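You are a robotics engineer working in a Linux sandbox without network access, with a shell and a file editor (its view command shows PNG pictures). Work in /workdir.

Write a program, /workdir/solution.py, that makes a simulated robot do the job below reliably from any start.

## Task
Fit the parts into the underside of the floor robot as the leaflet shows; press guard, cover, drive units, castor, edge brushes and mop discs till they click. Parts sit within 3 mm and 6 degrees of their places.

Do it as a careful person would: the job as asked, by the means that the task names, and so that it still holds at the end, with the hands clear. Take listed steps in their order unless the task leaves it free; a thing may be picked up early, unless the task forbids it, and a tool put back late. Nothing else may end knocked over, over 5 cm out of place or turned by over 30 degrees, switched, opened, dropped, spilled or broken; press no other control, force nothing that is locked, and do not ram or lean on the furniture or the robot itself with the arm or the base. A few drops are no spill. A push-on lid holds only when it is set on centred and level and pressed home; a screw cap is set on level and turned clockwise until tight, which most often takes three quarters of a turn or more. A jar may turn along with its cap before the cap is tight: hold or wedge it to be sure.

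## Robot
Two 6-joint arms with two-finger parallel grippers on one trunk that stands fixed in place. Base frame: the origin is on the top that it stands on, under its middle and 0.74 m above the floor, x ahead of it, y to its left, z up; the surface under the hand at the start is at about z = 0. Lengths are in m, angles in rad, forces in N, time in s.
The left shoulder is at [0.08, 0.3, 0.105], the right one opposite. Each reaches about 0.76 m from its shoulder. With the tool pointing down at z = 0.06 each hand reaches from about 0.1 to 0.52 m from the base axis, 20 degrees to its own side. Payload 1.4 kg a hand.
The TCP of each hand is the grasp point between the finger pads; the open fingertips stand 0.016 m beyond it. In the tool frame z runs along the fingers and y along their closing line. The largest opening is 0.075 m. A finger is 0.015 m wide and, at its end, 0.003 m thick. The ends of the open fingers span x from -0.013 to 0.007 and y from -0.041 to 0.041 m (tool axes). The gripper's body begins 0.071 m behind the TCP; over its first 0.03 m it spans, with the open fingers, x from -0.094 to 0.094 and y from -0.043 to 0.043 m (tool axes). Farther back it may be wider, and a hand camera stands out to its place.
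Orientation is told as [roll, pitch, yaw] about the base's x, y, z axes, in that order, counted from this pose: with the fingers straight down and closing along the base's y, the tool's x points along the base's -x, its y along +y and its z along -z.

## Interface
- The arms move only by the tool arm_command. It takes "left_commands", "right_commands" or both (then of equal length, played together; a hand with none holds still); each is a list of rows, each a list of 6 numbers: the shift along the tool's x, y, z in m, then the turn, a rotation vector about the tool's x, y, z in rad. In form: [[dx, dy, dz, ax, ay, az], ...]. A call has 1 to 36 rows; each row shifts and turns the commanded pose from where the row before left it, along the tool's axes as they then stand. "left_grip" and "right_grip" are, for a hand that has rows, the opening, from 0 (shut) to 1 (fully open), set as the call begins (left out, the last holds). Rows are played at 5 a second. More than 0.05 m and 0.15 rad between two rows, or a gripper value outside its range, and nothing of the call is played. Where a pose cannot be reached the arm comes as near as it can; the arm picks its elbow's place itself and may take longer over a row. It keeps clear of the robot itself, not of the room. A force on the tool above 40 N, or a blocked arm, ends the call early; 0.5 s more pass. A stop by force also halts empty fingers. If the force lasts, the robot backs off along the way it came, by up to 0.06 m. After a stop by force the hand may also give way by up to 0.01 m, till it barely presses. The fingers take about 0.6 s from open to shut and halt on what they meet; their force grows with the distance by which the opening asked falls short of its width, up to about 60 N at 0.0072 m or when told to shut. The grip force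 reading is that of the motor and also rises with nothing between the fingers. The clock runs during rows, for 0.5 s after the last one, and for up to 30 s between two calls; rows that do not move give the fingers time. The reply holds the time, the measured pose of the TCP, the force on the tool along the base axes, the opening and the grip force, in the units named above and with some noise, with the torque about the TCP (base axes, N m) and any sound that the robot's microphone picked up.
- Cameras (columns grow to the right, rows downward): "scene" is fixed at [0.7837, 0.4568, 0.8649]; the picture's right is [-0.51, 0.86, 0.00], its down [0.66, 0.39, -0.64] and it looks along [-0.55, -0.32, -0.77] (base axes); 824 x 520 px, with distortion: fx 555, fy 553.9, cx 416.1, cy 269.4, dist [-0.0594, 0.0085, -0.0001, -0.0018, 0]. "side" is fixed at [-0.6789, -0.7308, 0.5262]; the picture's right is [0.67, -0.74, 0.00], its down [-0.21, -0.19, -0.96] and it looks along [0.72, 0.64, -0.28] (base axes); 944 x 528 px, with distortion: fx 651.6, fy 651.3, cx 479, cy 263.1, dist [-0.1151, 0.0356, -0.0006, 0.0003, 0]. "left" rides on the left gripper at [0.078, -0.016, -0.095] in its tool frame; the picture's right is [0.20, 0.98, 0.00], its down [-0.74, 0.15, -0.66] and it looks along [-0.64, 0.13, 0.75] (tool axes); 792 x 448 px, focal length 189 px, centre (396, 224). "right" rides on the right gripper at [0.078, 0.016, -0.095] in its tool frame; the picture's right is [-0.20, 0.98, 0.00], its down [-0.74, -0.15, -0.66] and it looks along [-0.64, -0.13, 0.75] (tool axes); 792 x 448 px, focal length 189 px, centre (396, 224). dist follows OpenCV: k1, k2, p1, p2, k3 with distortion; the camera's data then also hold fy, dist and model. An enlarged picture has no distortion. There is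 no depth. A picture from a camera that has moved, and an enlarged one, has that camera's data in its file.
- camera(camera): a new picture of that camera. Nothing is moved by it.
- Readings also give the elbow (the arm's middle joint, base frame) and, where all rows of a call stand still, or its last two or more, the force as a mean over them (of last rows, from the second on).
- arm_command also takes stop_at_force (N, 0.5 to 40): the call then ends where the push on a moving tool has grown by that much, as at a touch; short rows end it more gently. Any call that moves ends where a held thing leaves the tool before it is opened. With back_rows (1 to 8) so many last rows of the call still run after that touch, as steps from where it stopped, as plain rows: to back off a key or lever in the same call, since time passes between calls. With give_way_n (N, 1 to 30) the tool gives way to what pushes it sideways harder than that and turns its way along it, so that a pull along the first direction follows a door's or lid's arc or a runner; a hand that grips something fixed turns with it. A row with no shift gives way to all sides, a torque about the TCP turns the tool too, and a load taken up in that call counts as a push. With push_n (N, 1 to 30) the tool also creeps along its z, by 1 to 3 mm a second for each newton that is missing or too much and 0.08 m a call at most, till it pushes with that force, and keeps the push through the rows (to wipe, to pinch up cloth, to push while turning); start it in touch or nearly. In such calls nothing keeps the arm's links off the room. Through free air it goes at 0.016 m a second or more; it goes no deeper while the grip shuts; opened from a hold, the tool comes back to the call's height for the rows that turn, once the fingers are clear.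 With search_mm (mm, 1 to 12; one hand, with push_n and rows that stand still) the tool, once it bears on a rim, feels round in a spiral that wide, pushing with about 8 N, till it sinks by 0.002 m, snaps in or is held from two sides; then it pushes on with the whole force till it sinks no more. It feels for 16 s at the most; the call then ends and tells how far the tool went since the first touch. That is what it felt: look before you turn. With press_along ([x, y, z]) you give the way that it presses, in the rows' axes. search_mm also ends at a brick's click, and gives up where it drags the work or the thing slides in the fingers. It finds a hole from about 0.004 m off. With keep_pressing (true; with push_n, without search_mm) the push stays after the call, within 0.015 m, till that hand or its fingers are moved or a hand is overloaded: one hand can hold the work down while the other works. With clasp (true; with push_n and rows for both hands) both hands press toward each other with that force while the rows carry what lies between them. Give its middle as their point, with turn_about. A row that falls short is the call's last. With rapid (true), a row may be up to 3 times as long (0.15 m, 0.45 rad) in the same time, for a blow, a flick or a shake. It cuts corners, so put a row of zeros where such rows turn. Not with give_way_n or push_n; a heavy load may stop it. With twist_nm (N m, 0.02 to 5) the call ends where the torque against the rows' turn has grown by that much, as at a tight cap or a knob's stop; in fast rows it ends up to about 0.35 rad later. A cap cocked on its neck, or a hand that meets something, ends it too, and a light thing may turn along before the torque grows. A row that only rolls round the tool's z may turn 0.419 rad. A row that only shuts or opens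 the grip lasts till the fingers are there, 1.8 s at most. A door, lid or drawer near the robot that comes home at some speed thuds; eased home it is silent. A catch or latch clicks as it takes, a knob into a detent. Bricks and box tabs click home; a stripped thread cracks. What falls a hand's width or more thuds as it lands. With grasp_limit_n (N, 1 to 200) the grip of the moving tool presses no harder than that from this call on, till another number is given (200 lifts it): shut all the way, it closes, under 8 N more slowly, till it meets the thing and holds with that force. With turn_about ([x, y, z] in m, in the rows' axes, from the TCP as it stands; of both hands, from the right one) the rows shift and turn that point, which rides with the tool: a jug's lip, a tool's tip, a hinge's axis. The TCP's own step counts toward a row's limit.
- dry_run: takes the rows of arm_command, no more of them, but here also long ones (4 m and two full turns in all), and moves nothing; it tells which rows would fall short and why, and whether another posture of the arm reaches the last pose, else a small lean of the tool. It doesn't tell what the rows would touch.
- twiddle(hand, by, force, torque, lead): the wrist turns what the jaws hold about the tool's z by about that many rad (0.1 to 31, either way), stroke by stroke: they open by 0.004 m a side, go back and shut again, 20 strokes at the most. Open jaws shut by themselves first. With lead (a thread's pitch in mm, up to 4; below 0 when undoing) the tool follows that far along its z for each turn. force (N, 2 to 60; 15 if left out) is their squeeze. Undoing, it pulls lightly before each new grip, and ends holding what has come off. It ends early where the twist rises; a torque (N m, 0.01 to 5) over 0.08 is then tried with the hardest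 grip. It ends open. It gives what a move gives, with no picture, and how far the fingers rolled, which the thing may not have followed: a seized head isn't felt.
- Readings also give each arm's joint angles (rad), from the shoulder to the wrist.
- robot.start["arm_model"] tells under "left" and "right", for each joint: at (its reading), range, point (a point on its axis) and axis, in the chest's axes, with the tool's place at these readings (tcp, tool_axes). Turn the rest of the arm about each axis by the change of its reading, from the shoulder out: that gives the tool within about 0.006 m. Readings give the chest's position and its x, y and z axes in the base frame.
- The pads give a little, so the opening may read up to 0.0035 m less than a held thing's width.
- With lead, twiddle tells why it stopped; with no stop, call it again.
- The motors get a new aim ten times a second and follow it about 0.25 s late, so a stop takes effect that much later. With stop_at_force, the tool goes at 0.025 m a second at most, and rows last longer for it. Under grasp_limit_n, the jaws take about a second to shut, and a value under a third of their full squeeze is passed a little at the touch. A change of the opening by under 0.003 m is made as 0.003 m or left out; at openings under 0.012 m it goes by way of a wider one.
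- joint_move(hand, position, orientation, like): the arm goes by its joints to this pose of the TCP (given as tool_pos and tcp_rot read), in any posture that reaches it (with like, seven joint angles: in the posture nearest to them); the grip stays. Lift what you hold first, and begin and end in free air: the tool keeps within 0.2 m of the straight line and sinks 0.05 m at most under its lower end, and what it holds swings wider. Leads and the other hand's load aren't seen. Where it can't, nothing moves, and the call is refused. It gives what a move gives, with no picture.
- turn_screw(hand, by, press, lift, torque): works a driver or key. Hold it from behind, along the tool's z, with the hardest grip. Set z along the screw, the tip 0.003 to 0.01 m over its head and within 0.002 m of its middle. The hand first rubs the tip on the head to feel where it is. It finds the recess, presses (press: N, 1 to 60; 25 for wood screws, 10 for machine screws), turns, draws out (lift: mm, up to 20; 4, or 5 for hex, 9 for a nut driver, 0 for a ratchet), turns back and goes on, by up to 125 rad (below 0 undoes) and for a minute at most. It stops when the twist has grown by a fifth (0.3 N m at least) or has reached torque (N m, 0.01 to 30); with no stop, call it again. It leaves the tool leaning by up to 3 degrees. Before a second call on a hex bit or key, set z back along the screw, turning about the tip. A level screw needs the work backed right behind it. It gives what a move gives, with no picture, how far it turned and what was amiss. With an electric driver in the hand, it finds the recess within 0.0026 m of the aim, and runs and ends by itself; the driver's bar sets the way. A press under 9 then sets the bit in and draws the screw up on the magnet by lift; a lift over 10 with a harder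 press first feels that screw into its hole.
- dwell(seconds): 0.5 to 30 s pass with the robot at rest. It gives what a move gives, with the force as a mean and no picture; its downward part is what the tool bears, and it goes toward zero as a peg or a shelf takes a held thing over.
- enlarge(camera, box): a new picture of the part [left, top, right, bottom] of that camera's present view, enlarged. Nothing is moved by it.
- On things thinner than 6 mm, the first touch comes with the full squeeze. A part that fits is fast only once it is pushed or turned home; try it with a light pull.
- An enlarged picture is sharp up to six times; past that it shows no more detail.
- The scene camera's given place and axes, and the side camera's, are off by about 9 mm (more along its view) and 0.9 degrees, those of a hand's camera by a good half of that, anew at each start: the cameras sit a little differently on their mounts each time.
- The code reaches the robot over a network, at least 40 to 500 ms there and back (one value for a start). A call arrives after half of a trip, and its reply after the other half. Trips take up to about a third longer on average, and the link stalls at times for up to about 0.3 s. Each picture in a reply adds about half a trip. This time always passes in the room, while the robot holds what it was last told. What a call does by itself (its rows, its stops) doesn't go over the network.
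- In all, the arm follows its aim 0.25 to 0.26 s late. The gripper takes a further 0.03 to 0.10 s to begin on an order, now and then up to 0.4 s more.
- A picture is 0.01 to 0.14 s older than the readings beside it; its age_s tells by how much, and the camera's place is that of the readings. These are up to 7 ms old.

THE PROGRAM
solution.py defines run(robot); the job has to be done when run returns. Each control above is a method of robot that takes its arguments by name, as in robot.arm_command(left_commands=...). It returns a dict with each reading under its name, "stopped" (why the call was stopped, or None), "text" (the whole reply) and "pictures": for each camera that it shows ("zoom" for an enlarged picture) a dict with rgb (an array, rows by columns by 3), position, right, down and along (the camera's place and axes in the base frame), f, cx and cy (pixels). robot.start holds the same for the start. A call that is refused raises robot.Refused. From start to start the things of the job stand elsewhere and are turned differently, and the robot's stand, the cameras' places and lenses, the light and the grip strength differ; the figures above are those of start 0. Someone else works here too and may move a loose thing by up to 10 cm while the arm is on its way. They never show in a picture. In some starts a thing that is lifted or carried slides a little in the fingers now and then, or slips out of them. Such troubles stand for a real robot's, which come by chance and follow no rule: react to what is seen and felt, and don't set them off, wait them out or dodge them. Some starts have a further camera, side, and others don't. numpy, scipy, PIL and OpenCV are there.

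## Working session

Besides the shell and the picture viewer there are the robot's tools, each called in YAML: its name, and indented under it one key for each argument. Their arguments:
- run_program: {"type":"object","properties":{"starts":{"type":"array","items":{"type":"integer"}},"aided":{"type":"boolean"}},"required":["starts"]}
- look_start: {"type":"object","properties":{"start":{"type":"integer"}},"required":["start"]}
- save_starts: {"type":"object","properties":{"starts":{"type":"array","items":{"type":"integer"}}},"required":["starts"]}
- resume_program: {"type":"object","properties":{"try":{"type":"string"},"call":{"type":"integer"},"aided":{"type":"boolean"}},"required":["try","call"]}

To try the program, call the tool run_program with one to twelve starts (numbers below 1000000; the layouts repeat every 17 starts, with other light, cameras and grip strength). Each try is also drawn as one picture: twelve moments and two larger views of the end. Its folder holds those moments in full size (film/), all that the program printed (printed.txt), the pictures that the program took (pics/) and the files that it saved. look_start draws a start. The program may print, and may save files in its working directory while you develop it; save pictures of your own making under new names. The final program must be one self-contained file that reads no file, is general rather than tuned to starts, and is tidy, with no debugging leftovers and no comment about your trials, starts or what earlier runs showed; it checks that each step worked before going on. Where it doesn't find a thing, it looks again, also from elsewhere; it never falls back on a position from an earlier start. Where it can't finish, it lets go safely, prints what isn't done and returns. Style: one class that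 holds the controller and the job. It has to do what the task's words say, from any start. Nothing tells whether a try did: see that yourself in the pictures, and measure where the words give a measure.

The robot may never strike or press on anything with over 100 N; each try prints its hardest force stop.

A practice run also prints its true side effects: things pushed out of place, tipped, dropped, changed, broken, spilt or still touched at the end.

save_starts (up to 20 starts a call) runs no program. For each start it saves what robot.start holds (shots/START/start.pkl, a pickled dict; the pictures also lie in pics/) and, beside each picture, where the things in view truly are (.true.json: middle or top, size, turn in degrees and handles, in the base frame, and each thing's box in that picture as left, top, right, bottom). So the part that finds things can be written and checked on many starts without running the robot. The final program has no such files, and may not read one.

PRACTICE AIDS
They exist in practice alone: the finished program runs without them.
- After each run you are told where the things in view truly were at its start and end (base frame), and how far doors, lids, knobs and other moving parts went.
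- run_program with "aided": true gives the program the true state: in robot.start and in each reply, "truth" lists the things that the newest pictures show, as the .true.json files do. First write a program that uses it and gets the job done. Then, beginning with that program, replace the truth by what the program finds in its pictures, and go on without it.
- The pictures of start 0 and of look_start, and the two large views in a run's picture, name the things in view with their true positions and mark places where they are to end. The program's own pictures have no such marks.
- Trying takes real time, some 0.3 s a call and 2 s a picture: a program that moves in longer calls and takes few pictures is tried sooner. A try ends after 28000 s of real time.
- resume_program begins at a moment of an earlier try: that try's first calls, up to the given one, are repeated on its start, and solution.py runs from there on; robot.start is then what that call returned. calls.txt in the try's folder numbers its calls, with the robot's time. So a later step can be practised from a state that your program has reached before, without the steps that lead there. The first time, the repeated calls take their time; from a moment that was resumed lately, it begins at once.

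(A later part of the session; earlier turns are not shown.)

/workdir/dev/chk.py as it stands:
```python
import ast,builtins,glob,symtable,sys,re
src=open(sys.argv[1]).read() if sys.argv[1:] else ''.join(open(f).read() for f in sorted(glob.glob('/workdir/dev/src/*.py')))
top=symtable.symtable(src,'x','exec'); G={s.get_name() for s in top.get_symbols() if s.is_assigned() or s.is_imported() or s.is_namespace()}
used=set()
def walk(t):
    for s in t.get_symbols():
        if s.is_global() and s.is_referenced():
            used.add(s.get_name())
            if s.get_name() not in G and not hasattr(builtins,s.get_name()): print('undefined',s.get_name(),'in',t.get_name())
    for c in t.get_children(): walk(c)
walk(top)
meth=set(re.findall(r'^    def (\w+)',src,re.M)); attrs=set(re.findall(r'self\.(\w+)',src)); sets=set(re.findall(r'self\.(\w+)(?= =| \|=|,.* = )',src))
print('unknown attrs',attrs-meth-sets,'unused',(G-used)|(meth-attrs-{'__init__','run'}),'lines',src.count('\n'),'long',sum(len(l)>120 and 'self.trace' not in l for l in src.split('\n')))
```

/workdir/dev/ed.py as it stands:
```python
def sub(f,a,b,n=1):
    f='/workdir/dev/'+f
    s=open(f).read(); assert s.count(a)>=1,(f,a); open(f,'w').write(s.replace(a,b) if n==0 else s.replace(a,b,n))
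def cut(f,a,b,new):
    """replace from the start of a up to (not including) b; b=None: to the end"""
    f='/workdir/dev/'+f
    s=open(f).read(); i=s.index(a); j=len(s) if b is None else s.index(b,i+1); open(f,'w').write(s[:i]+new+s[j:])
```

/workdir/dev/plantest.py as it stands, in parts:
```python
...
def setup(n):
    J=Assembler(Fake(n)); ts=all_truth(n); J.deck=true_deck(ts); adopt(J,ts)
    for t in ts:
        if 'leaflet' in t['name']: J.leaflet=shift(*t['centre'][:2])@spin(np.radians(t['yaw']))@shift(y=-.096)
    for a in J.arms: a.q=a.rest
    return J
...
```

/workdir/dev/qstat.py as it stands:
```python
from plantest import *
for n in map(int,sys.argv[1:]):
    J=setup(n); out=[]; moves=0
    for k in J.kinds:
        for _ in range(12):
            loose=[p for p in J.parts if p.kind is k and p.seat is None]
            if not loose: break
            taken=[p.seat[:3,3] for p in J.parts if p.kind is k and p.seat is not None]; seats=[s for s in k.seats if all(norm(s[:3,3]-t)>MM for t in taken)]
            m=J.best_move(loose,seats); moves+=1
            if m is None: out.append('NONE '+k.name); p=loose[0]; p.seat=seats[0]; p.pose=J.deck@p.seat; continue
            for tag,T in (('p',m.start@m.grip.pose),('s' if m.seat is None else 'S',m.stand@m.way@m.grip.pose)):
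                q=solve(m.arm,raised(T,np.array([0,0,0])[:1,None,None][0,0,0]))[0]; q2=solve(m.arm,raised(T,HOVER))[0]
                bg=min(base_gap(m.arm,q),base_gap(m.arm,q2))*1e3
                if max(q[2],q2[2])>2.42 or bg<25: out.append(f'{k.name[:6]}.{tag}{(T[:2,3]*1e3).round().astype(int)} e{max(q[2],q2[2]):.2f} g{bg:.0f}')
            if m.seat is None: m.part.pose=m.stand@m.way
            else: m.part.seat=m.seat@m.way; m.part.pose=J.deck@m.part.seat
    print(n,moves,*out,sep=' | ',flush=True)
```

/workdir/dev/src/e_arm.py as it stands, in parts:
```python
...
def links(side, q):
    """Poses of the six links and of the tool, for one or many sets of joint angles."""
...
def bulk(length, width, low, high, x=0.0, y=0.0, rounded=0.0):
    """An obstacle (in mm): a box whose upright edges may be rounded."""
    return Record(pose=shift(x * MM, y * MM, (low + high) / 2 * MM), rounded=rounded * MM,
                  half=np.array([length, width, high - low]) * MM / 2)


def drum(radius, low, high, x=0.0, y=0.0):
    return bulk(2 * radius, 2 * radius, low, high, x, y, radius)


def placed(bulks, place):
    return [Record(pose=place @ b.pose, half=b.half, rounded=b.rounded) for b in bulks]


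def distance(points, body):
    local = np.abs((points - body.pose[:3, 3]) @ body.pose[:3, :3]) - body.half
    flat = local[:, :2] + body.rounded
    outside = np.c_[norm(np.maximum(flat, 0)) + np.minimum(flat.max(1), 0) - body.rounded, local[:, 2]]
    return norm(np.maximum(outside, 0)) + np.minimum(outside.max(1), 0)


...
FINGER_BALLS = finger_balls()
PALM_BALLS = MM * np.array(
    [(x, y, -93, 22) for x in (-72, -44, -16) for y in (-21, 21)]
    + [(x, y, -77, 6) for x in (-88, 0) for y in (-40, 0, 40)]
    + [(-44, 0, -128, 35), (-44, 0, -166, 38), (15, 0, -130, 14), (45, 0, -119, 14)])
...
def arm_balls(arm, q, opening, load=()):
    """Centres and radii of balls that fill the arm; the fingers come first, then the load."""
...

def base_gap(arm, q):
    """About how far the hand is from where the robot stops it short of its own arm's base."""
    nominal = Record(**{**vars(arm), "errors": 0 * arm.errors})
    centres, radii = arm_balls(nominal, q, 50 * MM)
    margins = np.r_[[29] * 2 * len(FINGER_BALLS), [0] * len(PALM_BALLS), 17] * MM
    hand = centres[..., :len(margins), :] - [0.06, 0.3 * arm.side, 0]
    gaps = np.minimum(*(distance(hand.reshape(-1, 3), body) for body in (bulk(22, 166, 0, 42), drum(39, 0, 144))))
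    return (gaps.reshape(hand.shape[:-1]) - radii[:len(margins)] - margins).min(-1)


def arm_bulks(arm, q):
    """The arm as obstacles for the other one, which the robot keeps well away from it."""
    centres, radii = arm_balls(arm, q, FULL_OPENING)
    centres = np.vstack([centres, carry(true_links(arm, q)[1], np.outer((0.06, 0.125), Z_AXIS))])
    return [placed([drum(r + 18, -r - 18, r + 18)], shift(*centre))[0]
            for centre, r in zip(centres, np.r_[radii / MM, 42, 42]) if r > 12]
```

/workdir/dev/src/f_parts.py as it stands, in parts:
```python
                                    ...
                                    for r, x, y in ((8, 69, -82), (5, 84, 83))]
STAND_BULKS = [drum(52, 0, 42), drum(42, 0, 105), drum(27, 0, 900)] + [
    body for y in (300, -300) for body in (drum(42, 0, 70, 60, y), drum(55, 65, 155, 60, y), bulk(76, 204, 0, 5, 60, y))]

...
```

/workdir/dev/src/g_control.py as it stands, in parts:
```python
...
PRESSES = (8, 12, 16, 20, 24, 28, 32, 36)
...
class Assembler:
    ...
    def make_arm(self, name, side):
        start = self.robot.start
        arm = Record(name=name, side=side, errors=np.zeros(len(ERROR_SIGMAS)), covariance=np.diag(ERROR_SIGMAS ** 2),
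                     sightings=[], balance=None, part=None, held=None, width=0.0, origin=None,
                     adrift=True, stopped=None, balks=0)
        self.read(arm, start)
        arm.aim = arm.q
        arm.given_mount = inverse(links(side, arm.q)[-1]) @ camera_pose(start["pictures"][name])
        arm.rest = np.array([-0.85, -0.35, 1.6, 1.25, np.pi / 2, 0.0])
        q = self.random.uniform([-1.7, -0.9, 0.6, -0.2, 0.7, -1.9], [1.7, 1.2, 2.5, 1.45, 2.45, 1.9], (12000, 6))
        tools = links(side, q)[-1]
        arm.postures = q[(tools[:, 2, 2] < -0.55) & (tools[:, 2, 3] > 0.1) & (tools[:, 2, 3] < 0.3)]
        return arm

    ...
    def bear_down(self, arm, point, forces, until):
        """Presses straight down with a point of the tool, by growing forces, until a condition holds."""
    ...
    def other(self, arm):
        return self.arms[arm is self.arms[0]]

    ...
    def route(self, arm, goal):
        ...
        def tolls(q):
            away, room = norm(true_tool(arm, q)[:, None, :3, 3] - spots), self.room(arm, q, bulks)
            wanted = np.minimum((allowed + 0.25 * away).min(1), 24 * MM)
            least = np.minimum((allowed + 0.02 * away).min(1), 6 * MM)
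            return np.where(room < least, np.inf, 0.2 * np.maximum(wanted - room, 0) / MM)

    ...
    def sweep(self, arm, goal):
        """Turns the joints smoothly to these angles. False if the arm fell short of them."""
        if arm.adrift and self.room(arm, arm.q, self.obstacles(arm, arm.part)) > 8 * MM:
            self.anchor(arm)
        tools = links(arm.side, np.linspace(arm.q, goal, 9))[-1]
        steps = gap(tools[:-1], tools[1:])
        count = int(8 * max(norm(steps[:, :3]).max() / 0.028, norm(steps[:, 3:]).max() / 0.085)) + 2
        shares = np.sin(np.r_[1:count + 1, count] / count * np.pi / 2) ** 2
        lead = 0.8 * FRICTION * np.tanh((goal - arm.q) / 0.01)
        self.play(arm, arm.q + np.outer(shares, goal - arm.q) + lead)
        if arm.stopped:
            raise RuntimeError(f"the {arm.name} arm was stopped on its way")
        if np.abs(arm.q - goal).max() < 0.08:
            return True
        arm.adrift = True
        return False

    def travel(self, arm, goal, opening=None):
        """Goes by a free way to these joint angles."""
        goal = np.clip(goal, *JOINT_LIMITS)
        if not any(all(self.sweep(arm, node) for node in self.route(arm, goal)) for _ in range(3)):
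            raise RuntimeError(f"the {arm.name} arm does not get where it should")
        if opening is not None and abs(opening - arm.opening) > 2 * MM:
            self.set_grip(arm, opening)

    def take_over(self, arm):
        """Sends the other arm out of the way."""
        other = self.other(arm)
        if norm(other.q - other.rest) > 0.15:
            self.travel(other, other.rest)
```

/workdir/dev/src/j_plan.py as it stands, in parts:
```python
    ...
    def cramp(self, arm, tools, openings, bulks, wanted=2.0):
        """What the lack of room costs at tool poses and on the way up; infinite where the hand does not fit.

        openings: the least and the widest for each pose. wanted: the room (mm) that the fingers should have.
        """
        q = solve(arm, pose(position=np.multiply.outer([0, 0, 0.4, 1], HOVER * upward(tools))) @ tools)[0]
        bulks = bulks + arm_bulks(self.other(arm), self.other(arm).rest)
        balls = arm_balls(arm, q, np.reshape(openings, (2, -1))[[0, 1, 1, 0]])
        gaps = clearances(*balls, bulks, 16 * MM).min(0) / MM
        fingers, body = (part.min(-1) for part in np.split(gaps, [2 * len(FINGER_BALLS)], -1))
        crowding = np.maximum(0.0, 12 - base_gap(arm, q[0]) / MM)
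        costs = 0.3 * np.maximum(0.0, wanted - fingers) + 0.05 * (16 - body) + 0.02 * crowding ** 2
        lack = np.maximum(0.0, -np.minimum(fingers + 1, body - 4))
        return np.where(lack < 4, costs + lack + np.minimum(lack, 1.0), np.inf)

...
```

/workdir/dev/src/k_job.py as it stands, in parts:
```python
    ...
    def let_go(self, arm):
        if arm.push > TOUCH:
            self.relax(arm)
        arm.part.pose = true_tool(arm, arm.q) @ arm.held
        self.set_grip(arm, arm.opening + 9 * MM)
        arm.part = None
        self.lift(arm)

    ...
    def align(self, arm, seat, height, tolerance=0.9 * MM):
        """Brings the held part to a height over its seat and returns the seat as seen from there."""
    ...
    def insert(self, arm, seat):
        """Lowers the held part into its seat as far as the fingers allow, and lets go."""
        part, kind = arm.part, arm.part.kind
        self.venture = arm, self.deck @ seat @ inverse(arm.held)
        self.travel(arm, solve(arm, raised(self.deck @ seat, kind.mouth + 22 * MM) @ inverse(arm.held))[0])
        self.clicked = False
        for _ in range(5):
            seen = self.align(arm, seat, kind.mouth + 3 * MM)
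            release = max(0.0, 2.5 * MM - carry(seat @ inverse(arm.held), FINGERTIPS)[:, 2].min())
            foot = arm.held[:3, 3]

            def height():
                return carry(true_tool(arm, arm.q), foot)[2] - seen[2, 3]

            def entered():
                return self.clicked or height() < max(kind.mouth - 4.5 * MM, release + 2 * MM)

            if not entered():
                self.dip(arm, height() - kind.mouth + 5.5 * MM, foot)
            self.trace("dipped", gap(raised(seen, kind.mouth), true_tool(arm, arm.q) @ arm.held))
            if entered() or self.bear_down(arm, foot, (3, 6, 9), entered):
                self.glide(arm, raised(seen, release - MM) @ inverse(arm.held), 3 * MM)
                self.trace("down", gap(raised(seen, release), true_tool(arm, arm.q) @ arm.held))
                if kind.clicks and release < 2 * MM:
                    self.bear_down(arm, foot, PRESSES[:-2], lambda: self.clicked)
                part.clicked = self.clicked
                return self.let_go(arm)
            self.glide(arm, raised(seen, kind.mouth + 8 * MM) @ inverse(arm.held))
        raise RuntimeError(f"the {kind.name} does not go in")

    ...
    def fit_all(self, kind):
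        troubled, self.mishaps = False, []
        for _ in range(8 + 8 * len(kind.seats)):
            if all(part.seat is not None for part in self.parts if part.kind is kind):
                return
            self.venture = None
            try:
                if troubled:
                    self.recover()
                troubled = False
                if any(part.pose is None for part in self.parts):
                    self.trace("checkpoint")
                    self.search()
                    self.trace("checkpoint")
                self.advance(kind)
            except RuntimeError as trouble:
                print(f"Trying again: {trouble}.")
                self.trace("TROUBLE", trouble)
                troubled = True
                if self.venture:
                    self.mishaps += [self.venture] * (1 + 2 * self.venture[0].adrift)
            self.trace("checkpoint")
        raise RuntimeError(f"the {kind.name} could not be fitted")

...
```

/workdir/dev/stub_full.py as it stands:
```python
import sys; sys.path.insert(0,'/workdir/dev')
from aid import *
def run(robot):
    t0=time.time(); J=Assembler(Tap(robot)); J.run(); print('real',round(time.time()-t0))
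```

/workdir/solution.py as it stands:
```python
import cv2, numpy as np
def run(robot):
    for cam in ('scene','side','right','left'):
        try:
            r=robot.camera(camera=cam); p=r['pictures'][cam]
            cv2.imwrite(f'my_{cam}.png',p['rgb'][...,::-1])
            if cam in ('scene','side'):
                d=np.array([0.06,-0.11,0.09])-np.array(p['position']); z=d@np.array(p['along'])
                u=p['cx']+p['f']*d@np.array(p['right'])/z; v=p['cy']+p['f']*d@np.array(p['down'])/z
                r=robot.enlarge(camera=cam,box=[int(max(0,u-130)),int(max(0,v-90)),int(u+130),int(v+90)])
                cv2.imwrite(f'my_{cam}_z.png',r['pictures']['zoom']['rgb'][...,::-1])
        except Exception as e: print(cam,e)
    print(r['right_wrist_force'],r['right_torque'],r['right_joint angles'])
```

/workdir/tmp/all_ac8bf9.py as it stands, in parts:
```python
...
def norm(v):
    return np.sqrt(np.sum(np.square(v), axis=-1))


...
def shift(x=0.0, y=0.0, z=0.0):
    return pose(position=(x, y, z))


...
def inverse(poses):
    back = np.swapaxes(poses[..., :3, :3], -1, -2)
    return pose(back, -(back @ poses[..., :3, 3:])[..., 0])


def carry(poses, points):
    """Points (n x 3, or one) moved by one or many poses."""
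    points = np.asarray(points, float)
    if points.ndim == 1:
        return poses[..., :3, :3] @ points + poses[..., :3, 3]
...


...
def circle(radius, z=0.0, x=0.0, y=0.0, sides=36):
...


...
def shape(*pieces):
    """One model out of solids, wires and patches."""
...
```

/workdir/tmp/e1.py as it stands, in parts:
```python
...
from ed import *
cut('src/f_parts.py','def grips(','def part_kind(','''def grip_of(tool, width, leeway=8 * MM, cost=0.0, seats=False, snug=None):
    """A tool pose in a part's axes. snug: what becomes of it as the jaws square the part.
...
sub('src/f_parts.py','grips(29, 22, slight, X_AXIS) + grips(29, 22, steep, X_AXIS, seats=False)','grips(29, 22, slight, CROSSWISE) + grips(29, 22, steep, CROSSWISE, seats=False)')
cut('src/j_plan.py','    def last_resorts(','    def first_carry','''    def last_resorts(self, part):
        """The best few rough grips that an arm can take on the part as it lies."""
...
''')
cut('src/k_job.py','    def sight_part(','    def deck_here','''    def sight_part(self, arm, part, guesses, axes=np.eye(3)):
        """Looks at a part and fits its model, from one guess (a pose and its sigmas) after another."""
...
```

View /workdir/tmp/m.png

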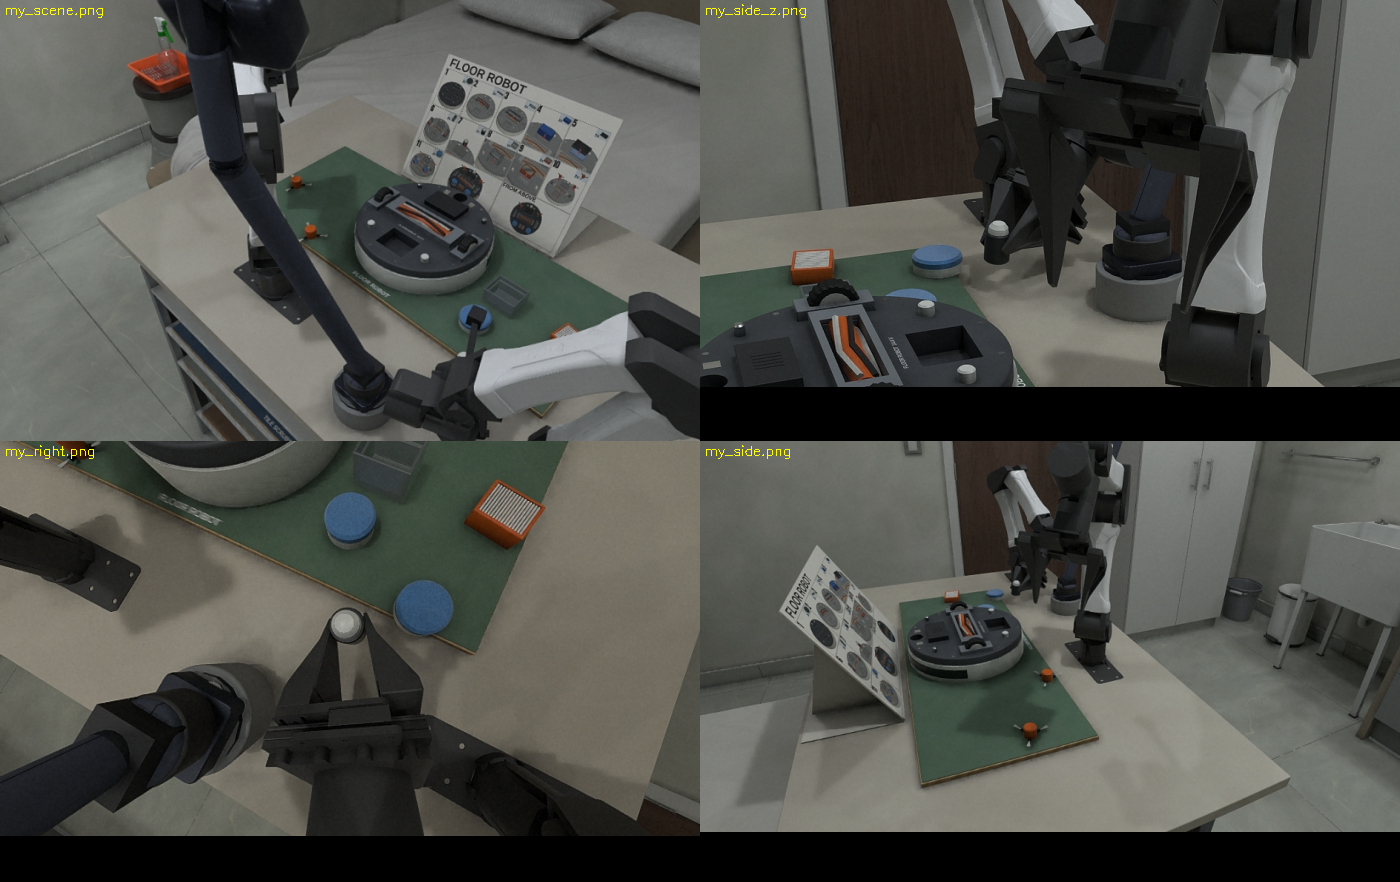

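```bash
cd /workdir/dev && cat > e.py <<'E'
from ed import *
cut('src/e_arm.py','def base_gap(arm, q):','def arm_bulks(arm, q):','''def body_gap(arm, q):
    """About how far the hand is from where the robot stops it short of the trunk or of its own arm."""
    nominal = Record(**{**vars(arm), "errors": 0 * arm.errors})
    centres, radii = arm_balls(nominal, q, 50 * MM)
    margins = np.r_[[29] * 2 * len(FINGER_BALLS), [0] * len(PALM_BALLS), 17] * MM
    hand = centres[..., :len(margins), :]
    base = placed([bulk(22, 166, 0, 42), drum(39, 0, 144)], shift(0.06, 0.3 * arm.side))
    gaps = [distance(hand.reshape(-1, 3), body) for body in base + TRUNK_BULKS]
    gaps.append(distance(carry(inverse(links(arm.side, q)[1]), hand).reshape(-1, 3), drum(25, 0, 264)))
    return (np.min(gaps, 0).reshape(hand.shape[:-1]) - radii[:len(margins)] - margins).min(-1)


''')
sub('src/f_parts.py','''STAND_BULKS = [drum(52, 0, 42), drum(42, 0, 105), drum(27, 0, 900)] + [
    body for y in (300, -300) for body in (drum(42, 0, 70, 60, y), drum(55, 65, 155, 60, y), bulk(76, 204, 0, 5, 60, y))]''',
'''TRUNK_BULKS = [drum(52, 0, 42), drum(42, 0, 105), drum(27, 0, 900)]
STAND_BULKS = TRUNK_BULKS + [body for y in (300, -300) for body in (
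    drum(42, 0, 70, 60, y), drum(55, 65, 155, 60, y), bulk(76, 204, 0, 5, 60, y))]''')
sub('src/j_plan.py','''crowding = np.maximum(0.0, 12 - base_gap(arm, q[0]) / MM)''','''crowding = np.maximum(0.0, 16 - body_gap(arm, q[[0, -1]]).min(0) / MM)''')
sub('src/j_plan.py','''0.02 * crowding ** 2''','''0.012 * crowding ** 2''')
sub('src/g_control.py','''        if norm(other.q - other.rest) > 0.15:
            self.travel(other, other.rest)''','''        if norm(other.q - other.rest) > 0.15:
            self.travel(other, other.rest)
        other.adrift = True''')
sub('src/g_control.py','''        if np.abs(arm.q - goal).max() < 0.08:
            return True
        arm.adrift = True
        return False
''','''        lag = np.abs(arm.q - goal).max()
        arm.adrift |= lag > 0.035
        return lag < 0.08
''')
sub('src/g_control.py','''            return np.where(room < least, np.inf, 0.2 * np.maximum(wanted - room, 0) / MM)''',
'''            crowding = np.maximum(wanted - room, 0) + np.maximum(wanted - 8 * MM - body_gap(arm, q), 0)
            return np.where(room < least, np.inf, 0.2 * crowding / MM)''')
sub('src/k_job.py','''        for _ in range(5):
            seen = self.align(arm, seat, kind.mouth + 3 * MM)''','''        for aside in np.vstack([np.zeros((2, 3)), circle(1.3 * MM, sides=3)]):
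            seen = self.align(arm, shift(*aside) @ seat, kind.mouth + 3 * MM)''')
sub('src/k_job.py','''                if kind.clicks and release < 2 * MM:
                    self.bear_down(arm, foot, PRESSES[:-2], lambda: self.clicked)
                part.clicked = self.clicked
                return self.let_go(arm)
''','''                if self.clicked or height() < release + 7.5 * MM:
                    if kind.clicks and release < 2 * MM:
                        self.bear_down(arm, foot, PRESSES[:-2], lambda: self.clicked)
                    part.clicked = self.clicked
                    return self.let_go(arm)
''')
sub('src/k_job.py','range(8 + 8 * len(kind.seats))','range(10 + 20 * len(kind.seats))')
E
python e.py && python chk.py && grep -n "def circle" -A6 src/*.py && sed -i 's/base_gap/body_gap/g' qstat.py && (python qstat.py 0 1 2 3 4 5 6 7 8 > ../tmp/q1.txt & python qstat.py 9 10 11 12 13 14 15 16 > ../tmp/q2.txt; wait); cat ../tmp/q1.txt ../tmp/q2.txt; cat stat3.py; python stat3.py '029*' | tail -15
```

```text
unknown attrs set() unused {'misfit', 'Assembler', 'section'} lines 1977 long 13
src/b_shapes.py:80:def circle(radius, z=0.0, x=0.0, y=0.0, sides=36):
src/b_shapes.py-81-    angles = np.arange(sides) * 2 * np.pi / sides
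src/b_shapes.py-82-    return np.stack([x + radius * np.cos(angles), y + radius * np.sin(angles), np.full(sides, z)], 1)
src/b_shapes.py-83-
src/b_shapes.py-84-
src/b_shapes.py-85-def block(length, width, low, high, paints, x=0.0, y=0.0, **options):
src/b_shapes.py-86-    return solid([oblong(length, width, z, x, y) for z in (low, high)], paints, **options)
0 | 16 | drive .s[233 402] e2.69 g24 | castor.s[203 442] e2.57 g16
1 | 19 | brush .p[120 -78] e1.99 g8 | drive .p[239  42] e2.57 g74 | drive .s[233  38] e2.02 g19 | castor.p[205  43] e2.54 g38 | edge b.p[288 220] e2.45 g85 | edge b.p[186 249] e2.46 g28 | edge b.s[120  80] e2.17 g25 | mop di.p[ 137 -443] e2.43 g27
2 | 17 | batter.p[ 34 138] e2.69 g10 | drive .p[ 120 -118] e2.19 g16 | drive .s[233 158] e2.54 g43 | edge b.p[193 343] e2.59 g27 | mop di.p[ 213 -340] e2.52 g36
3 | 17 | batter.p[209 363] e2.26 g15 | drive .s[236  -6] e2.46 g98 | castor.s[203 442] e2.58 g16 | mop di.p[123 -46] e1.81 g24 | mop di.S[258 241] e2.25 g22
4 | 18 | batter.p[ 10 141] e2.65 g9 | batter.s[279 301] e2.46 g46 | batter.p[269 322] e2.45 g69 | drive .s[ 117 -120] e2.47 g27 | drive .p[ 120 -118] e2.19 g16 | castor.s[203 -82] e2.71 g32 | edge b.p[174 458] e2.37 g23 | mop di.p[ 143 -219] e2.57 g14 | mop di.s[120 -80] e2.17 g24
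5 | 17 | batter.p[164  -8] e2.03 g14 | drive .s[233 -38] e2.02 g19 | castor.p[234 -40] e2.01 g17 | castor.s[ 120 -113] e2.20 g19 | castor.p[ 119 -122] e2.41 g21
6 | 20 | batter.p[133 428] e2.57 g16 | drive .s[239 397] e2.47 g58 | drive .p[238 401] e2.53 g47 | drive .s[203 442] e2.52 g23 | drive .s[203 442] e2.52 g23 | castor.s[234 404] e2.56 g31 | mop di.p[141 -33] e1.84 g22
7 | 20 | batter.p[136 -28] e1.74 g19 | drive .s[233 -38] e2.02 g19 | drive .s[233 -40] e2.00 g18 | castor.s[233 -40] e2.00 g18 | filter.s[ 117 -122] e2.53 g43 | filter.p[ 121 -122] e2.43 g21
8 | 20 | batter.p[162 136] e1.27 g18 | drive .p[ 268 -439] e2.76 g41 | castor.s[ 263 -480] e2.51 g64 | edge b.p[141  -7] e1.70 g13 | edge b.p[297 219] e2.47 g76 | mop di.p[ 235 -335] e2.31 g20 | mop di.p[ 187 -412] e2.34 g23
9 | 16 | batter.p[161 405] e2.23 g17 | drive .s[203 443] e2.51 g23 | drive .s[ 233 -120] e2.67 g50 | castor.s[203 482] e2.42 g51
10 | 16 | batter.p[  75 -115] e2.62 g19
11 | 17 | batter.p[131  71] e2.55 g15 | drive .s[235  -5] e2.42 g57 | castor.s[203 442] e2.58 g16 | edge b.p[120 458] e2.48 g33
12 | 18 | brush .s[150 198] e2.44 g14 | batter.p[  82 -119] e2.47 g-10 | drive .s[233 -40] e2.00 g18 | castor.p[234 -40] e2.01 g17 | castor.s[ 120 -113] e2.20 g17 | castor.p[ 119 -122] e2.41 g21
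13 | 19 | drive .p[121  81] e2.60 g33 | drive .s[116 -88] e2.47 g23 | drive .p[121 -79] e2.11 g19 | castor.s[203 482] e2.42 g51 | edge b.p[204 362] e2.48 g39
14 | 15 | batter.p[183 365] e2.44 g34 | drive .s[236  -6] e2.46 g98
15 | 17 | drive .s[233 442] e2.54 g43 | castor.s[203 482] e2.42 g51 | mop di.p[150 -17] e2.08 g23
16 | 20 | drive .p[238 -41] e2.51 g60 | drive .s[233 -38] e2.02 g19 | drive .s[ 209 -475] e2.54 g86 | drive .p[ 208 -480] e2.55 g45 | drive .s[233 -38] e2.02 g19 | castor.s[233 -40] e2.00 g18
import glob,re,sys,collections,numpy as np
D=collections.defaultdict(list)
for f in sorted(sum([glob.glob('/workdir/runs/%s/log.txt'%a) for a in sys.argv[1:]],[])):
    k=None
    for l in open(f):
        m=re.match(r'>> \d+ (.*) (left|right) grip',l)
        if m: k=m.group(1)
        m=re.match(r' > (\d+) down \[(.*)\]',l)
        if m: D[k].append((float(m.group(2).split()[2]),f.split('/')[3][-3:]+':'+m.group(1)))
for k,v in D.items():
    v.sort(); print(f'{k:14s}',len(v),np.percentile([a for a,_ in v],[10,50,75]).round(1),v[-4:])
brush roller   10 [-4.  -2.6 -1.4] [(-1.6, '171:331'), (-1.3, '179:153'), (-1.2, '177:207'), (-0.8, '183:158')]
roller guard   10 [0.2 0.9 1. ] [(0.9, '179:181'), (1.1, '171:408'), (1.3, '170:195'), (1.5, '183:191')]
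battery        10 [-4.4 -3.4 -2.3] [(-2.8, '170:232'), (-2.1, '177:283'), (-2.1, '183:233'), (-1.5, '179:213')]
battery cover  10 [-1.8 -0.6  0. ] [(-0.5, '175:288'), (0.2, '183:264'), (0.7, '179:239'), (3.4, '161:370')]
drive unit     20 [-4.7 -3.3 -2.4] [(-1.9, '183:386'), (-1.8, '179:298'), (-1.5, '177:444'), (-1.5, '179:374')]
castor         12 [-3.9 -2.6  2.3] [(-1.3, '177:656'), (13.2, '175:550'), (13.9, '175:627'), (14.0, '175:739')]
dust box       9 [-3.4 -2.1 -1.9] [(-1.9, '170:595'), (-1.9, '179:482'), (-1.7, '183:911'), (-1.4, '177:713')]
filter         9 [0.9 1.6 2.5] [(2.1, '179:525'), (2.5, '176:746'), (2.7, '177:769'), (2.8, '170:654')]
edge brush     18 [-0.3  0.6  0.9] [(0.9, '171:1127'), (1.1, '173:666'), (1.4, '170:725'), (1.8, '174:940')]
mop disc       18 [0.7 1.  1.2] [(1.2, '177:937'), (1.3, '176:899'), (1.4, '161:854'), (1.5, '173:736')]
```

```bash
cd /workdir && cp dev/stub_full.py solution.py && cd dev && python - <<'E'
from plantest import *
J=setup(0)
for a in J.arms: print(body_gap(a,a.rest), np.percentile(body_gap(a,a.postures),[1,5,20,50]))
E
```

```text
0.10144852541201879 [-0.05 -0.01  0.06  0.14]
0.1018270203620224 [-0.04 -0.01  0.06  0.14]
```

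```bash
cd /workdir/dev && cat > e.py <<'E'
from ed import *
sub('src/g_control.py','''        arm.postures = q[(tools[:, 2, 2] < -0.55) & (tools[:, 2, 3] > 0.1) & (tools[:, 2, 3] < 0.3)]
''','''        q = q[(tools[:, 2, 2] < -0.55) & (tools[:, 2, 3] > 0.1) & (tools[:, 2, 3] < 0.3)]
        arm.postures = q[body_gap(arm, q) > 15 * MM]
''')
E
python e.py && python chk.py && python plantest.py 5
```

```text
unknown attrs set() unused {'section', 'misfit', 'Assembler'} lines 1978 long 13
5 1 1 1 1 4 3 1 1 2 2 19 s [0.23 0.27 0.29]
```

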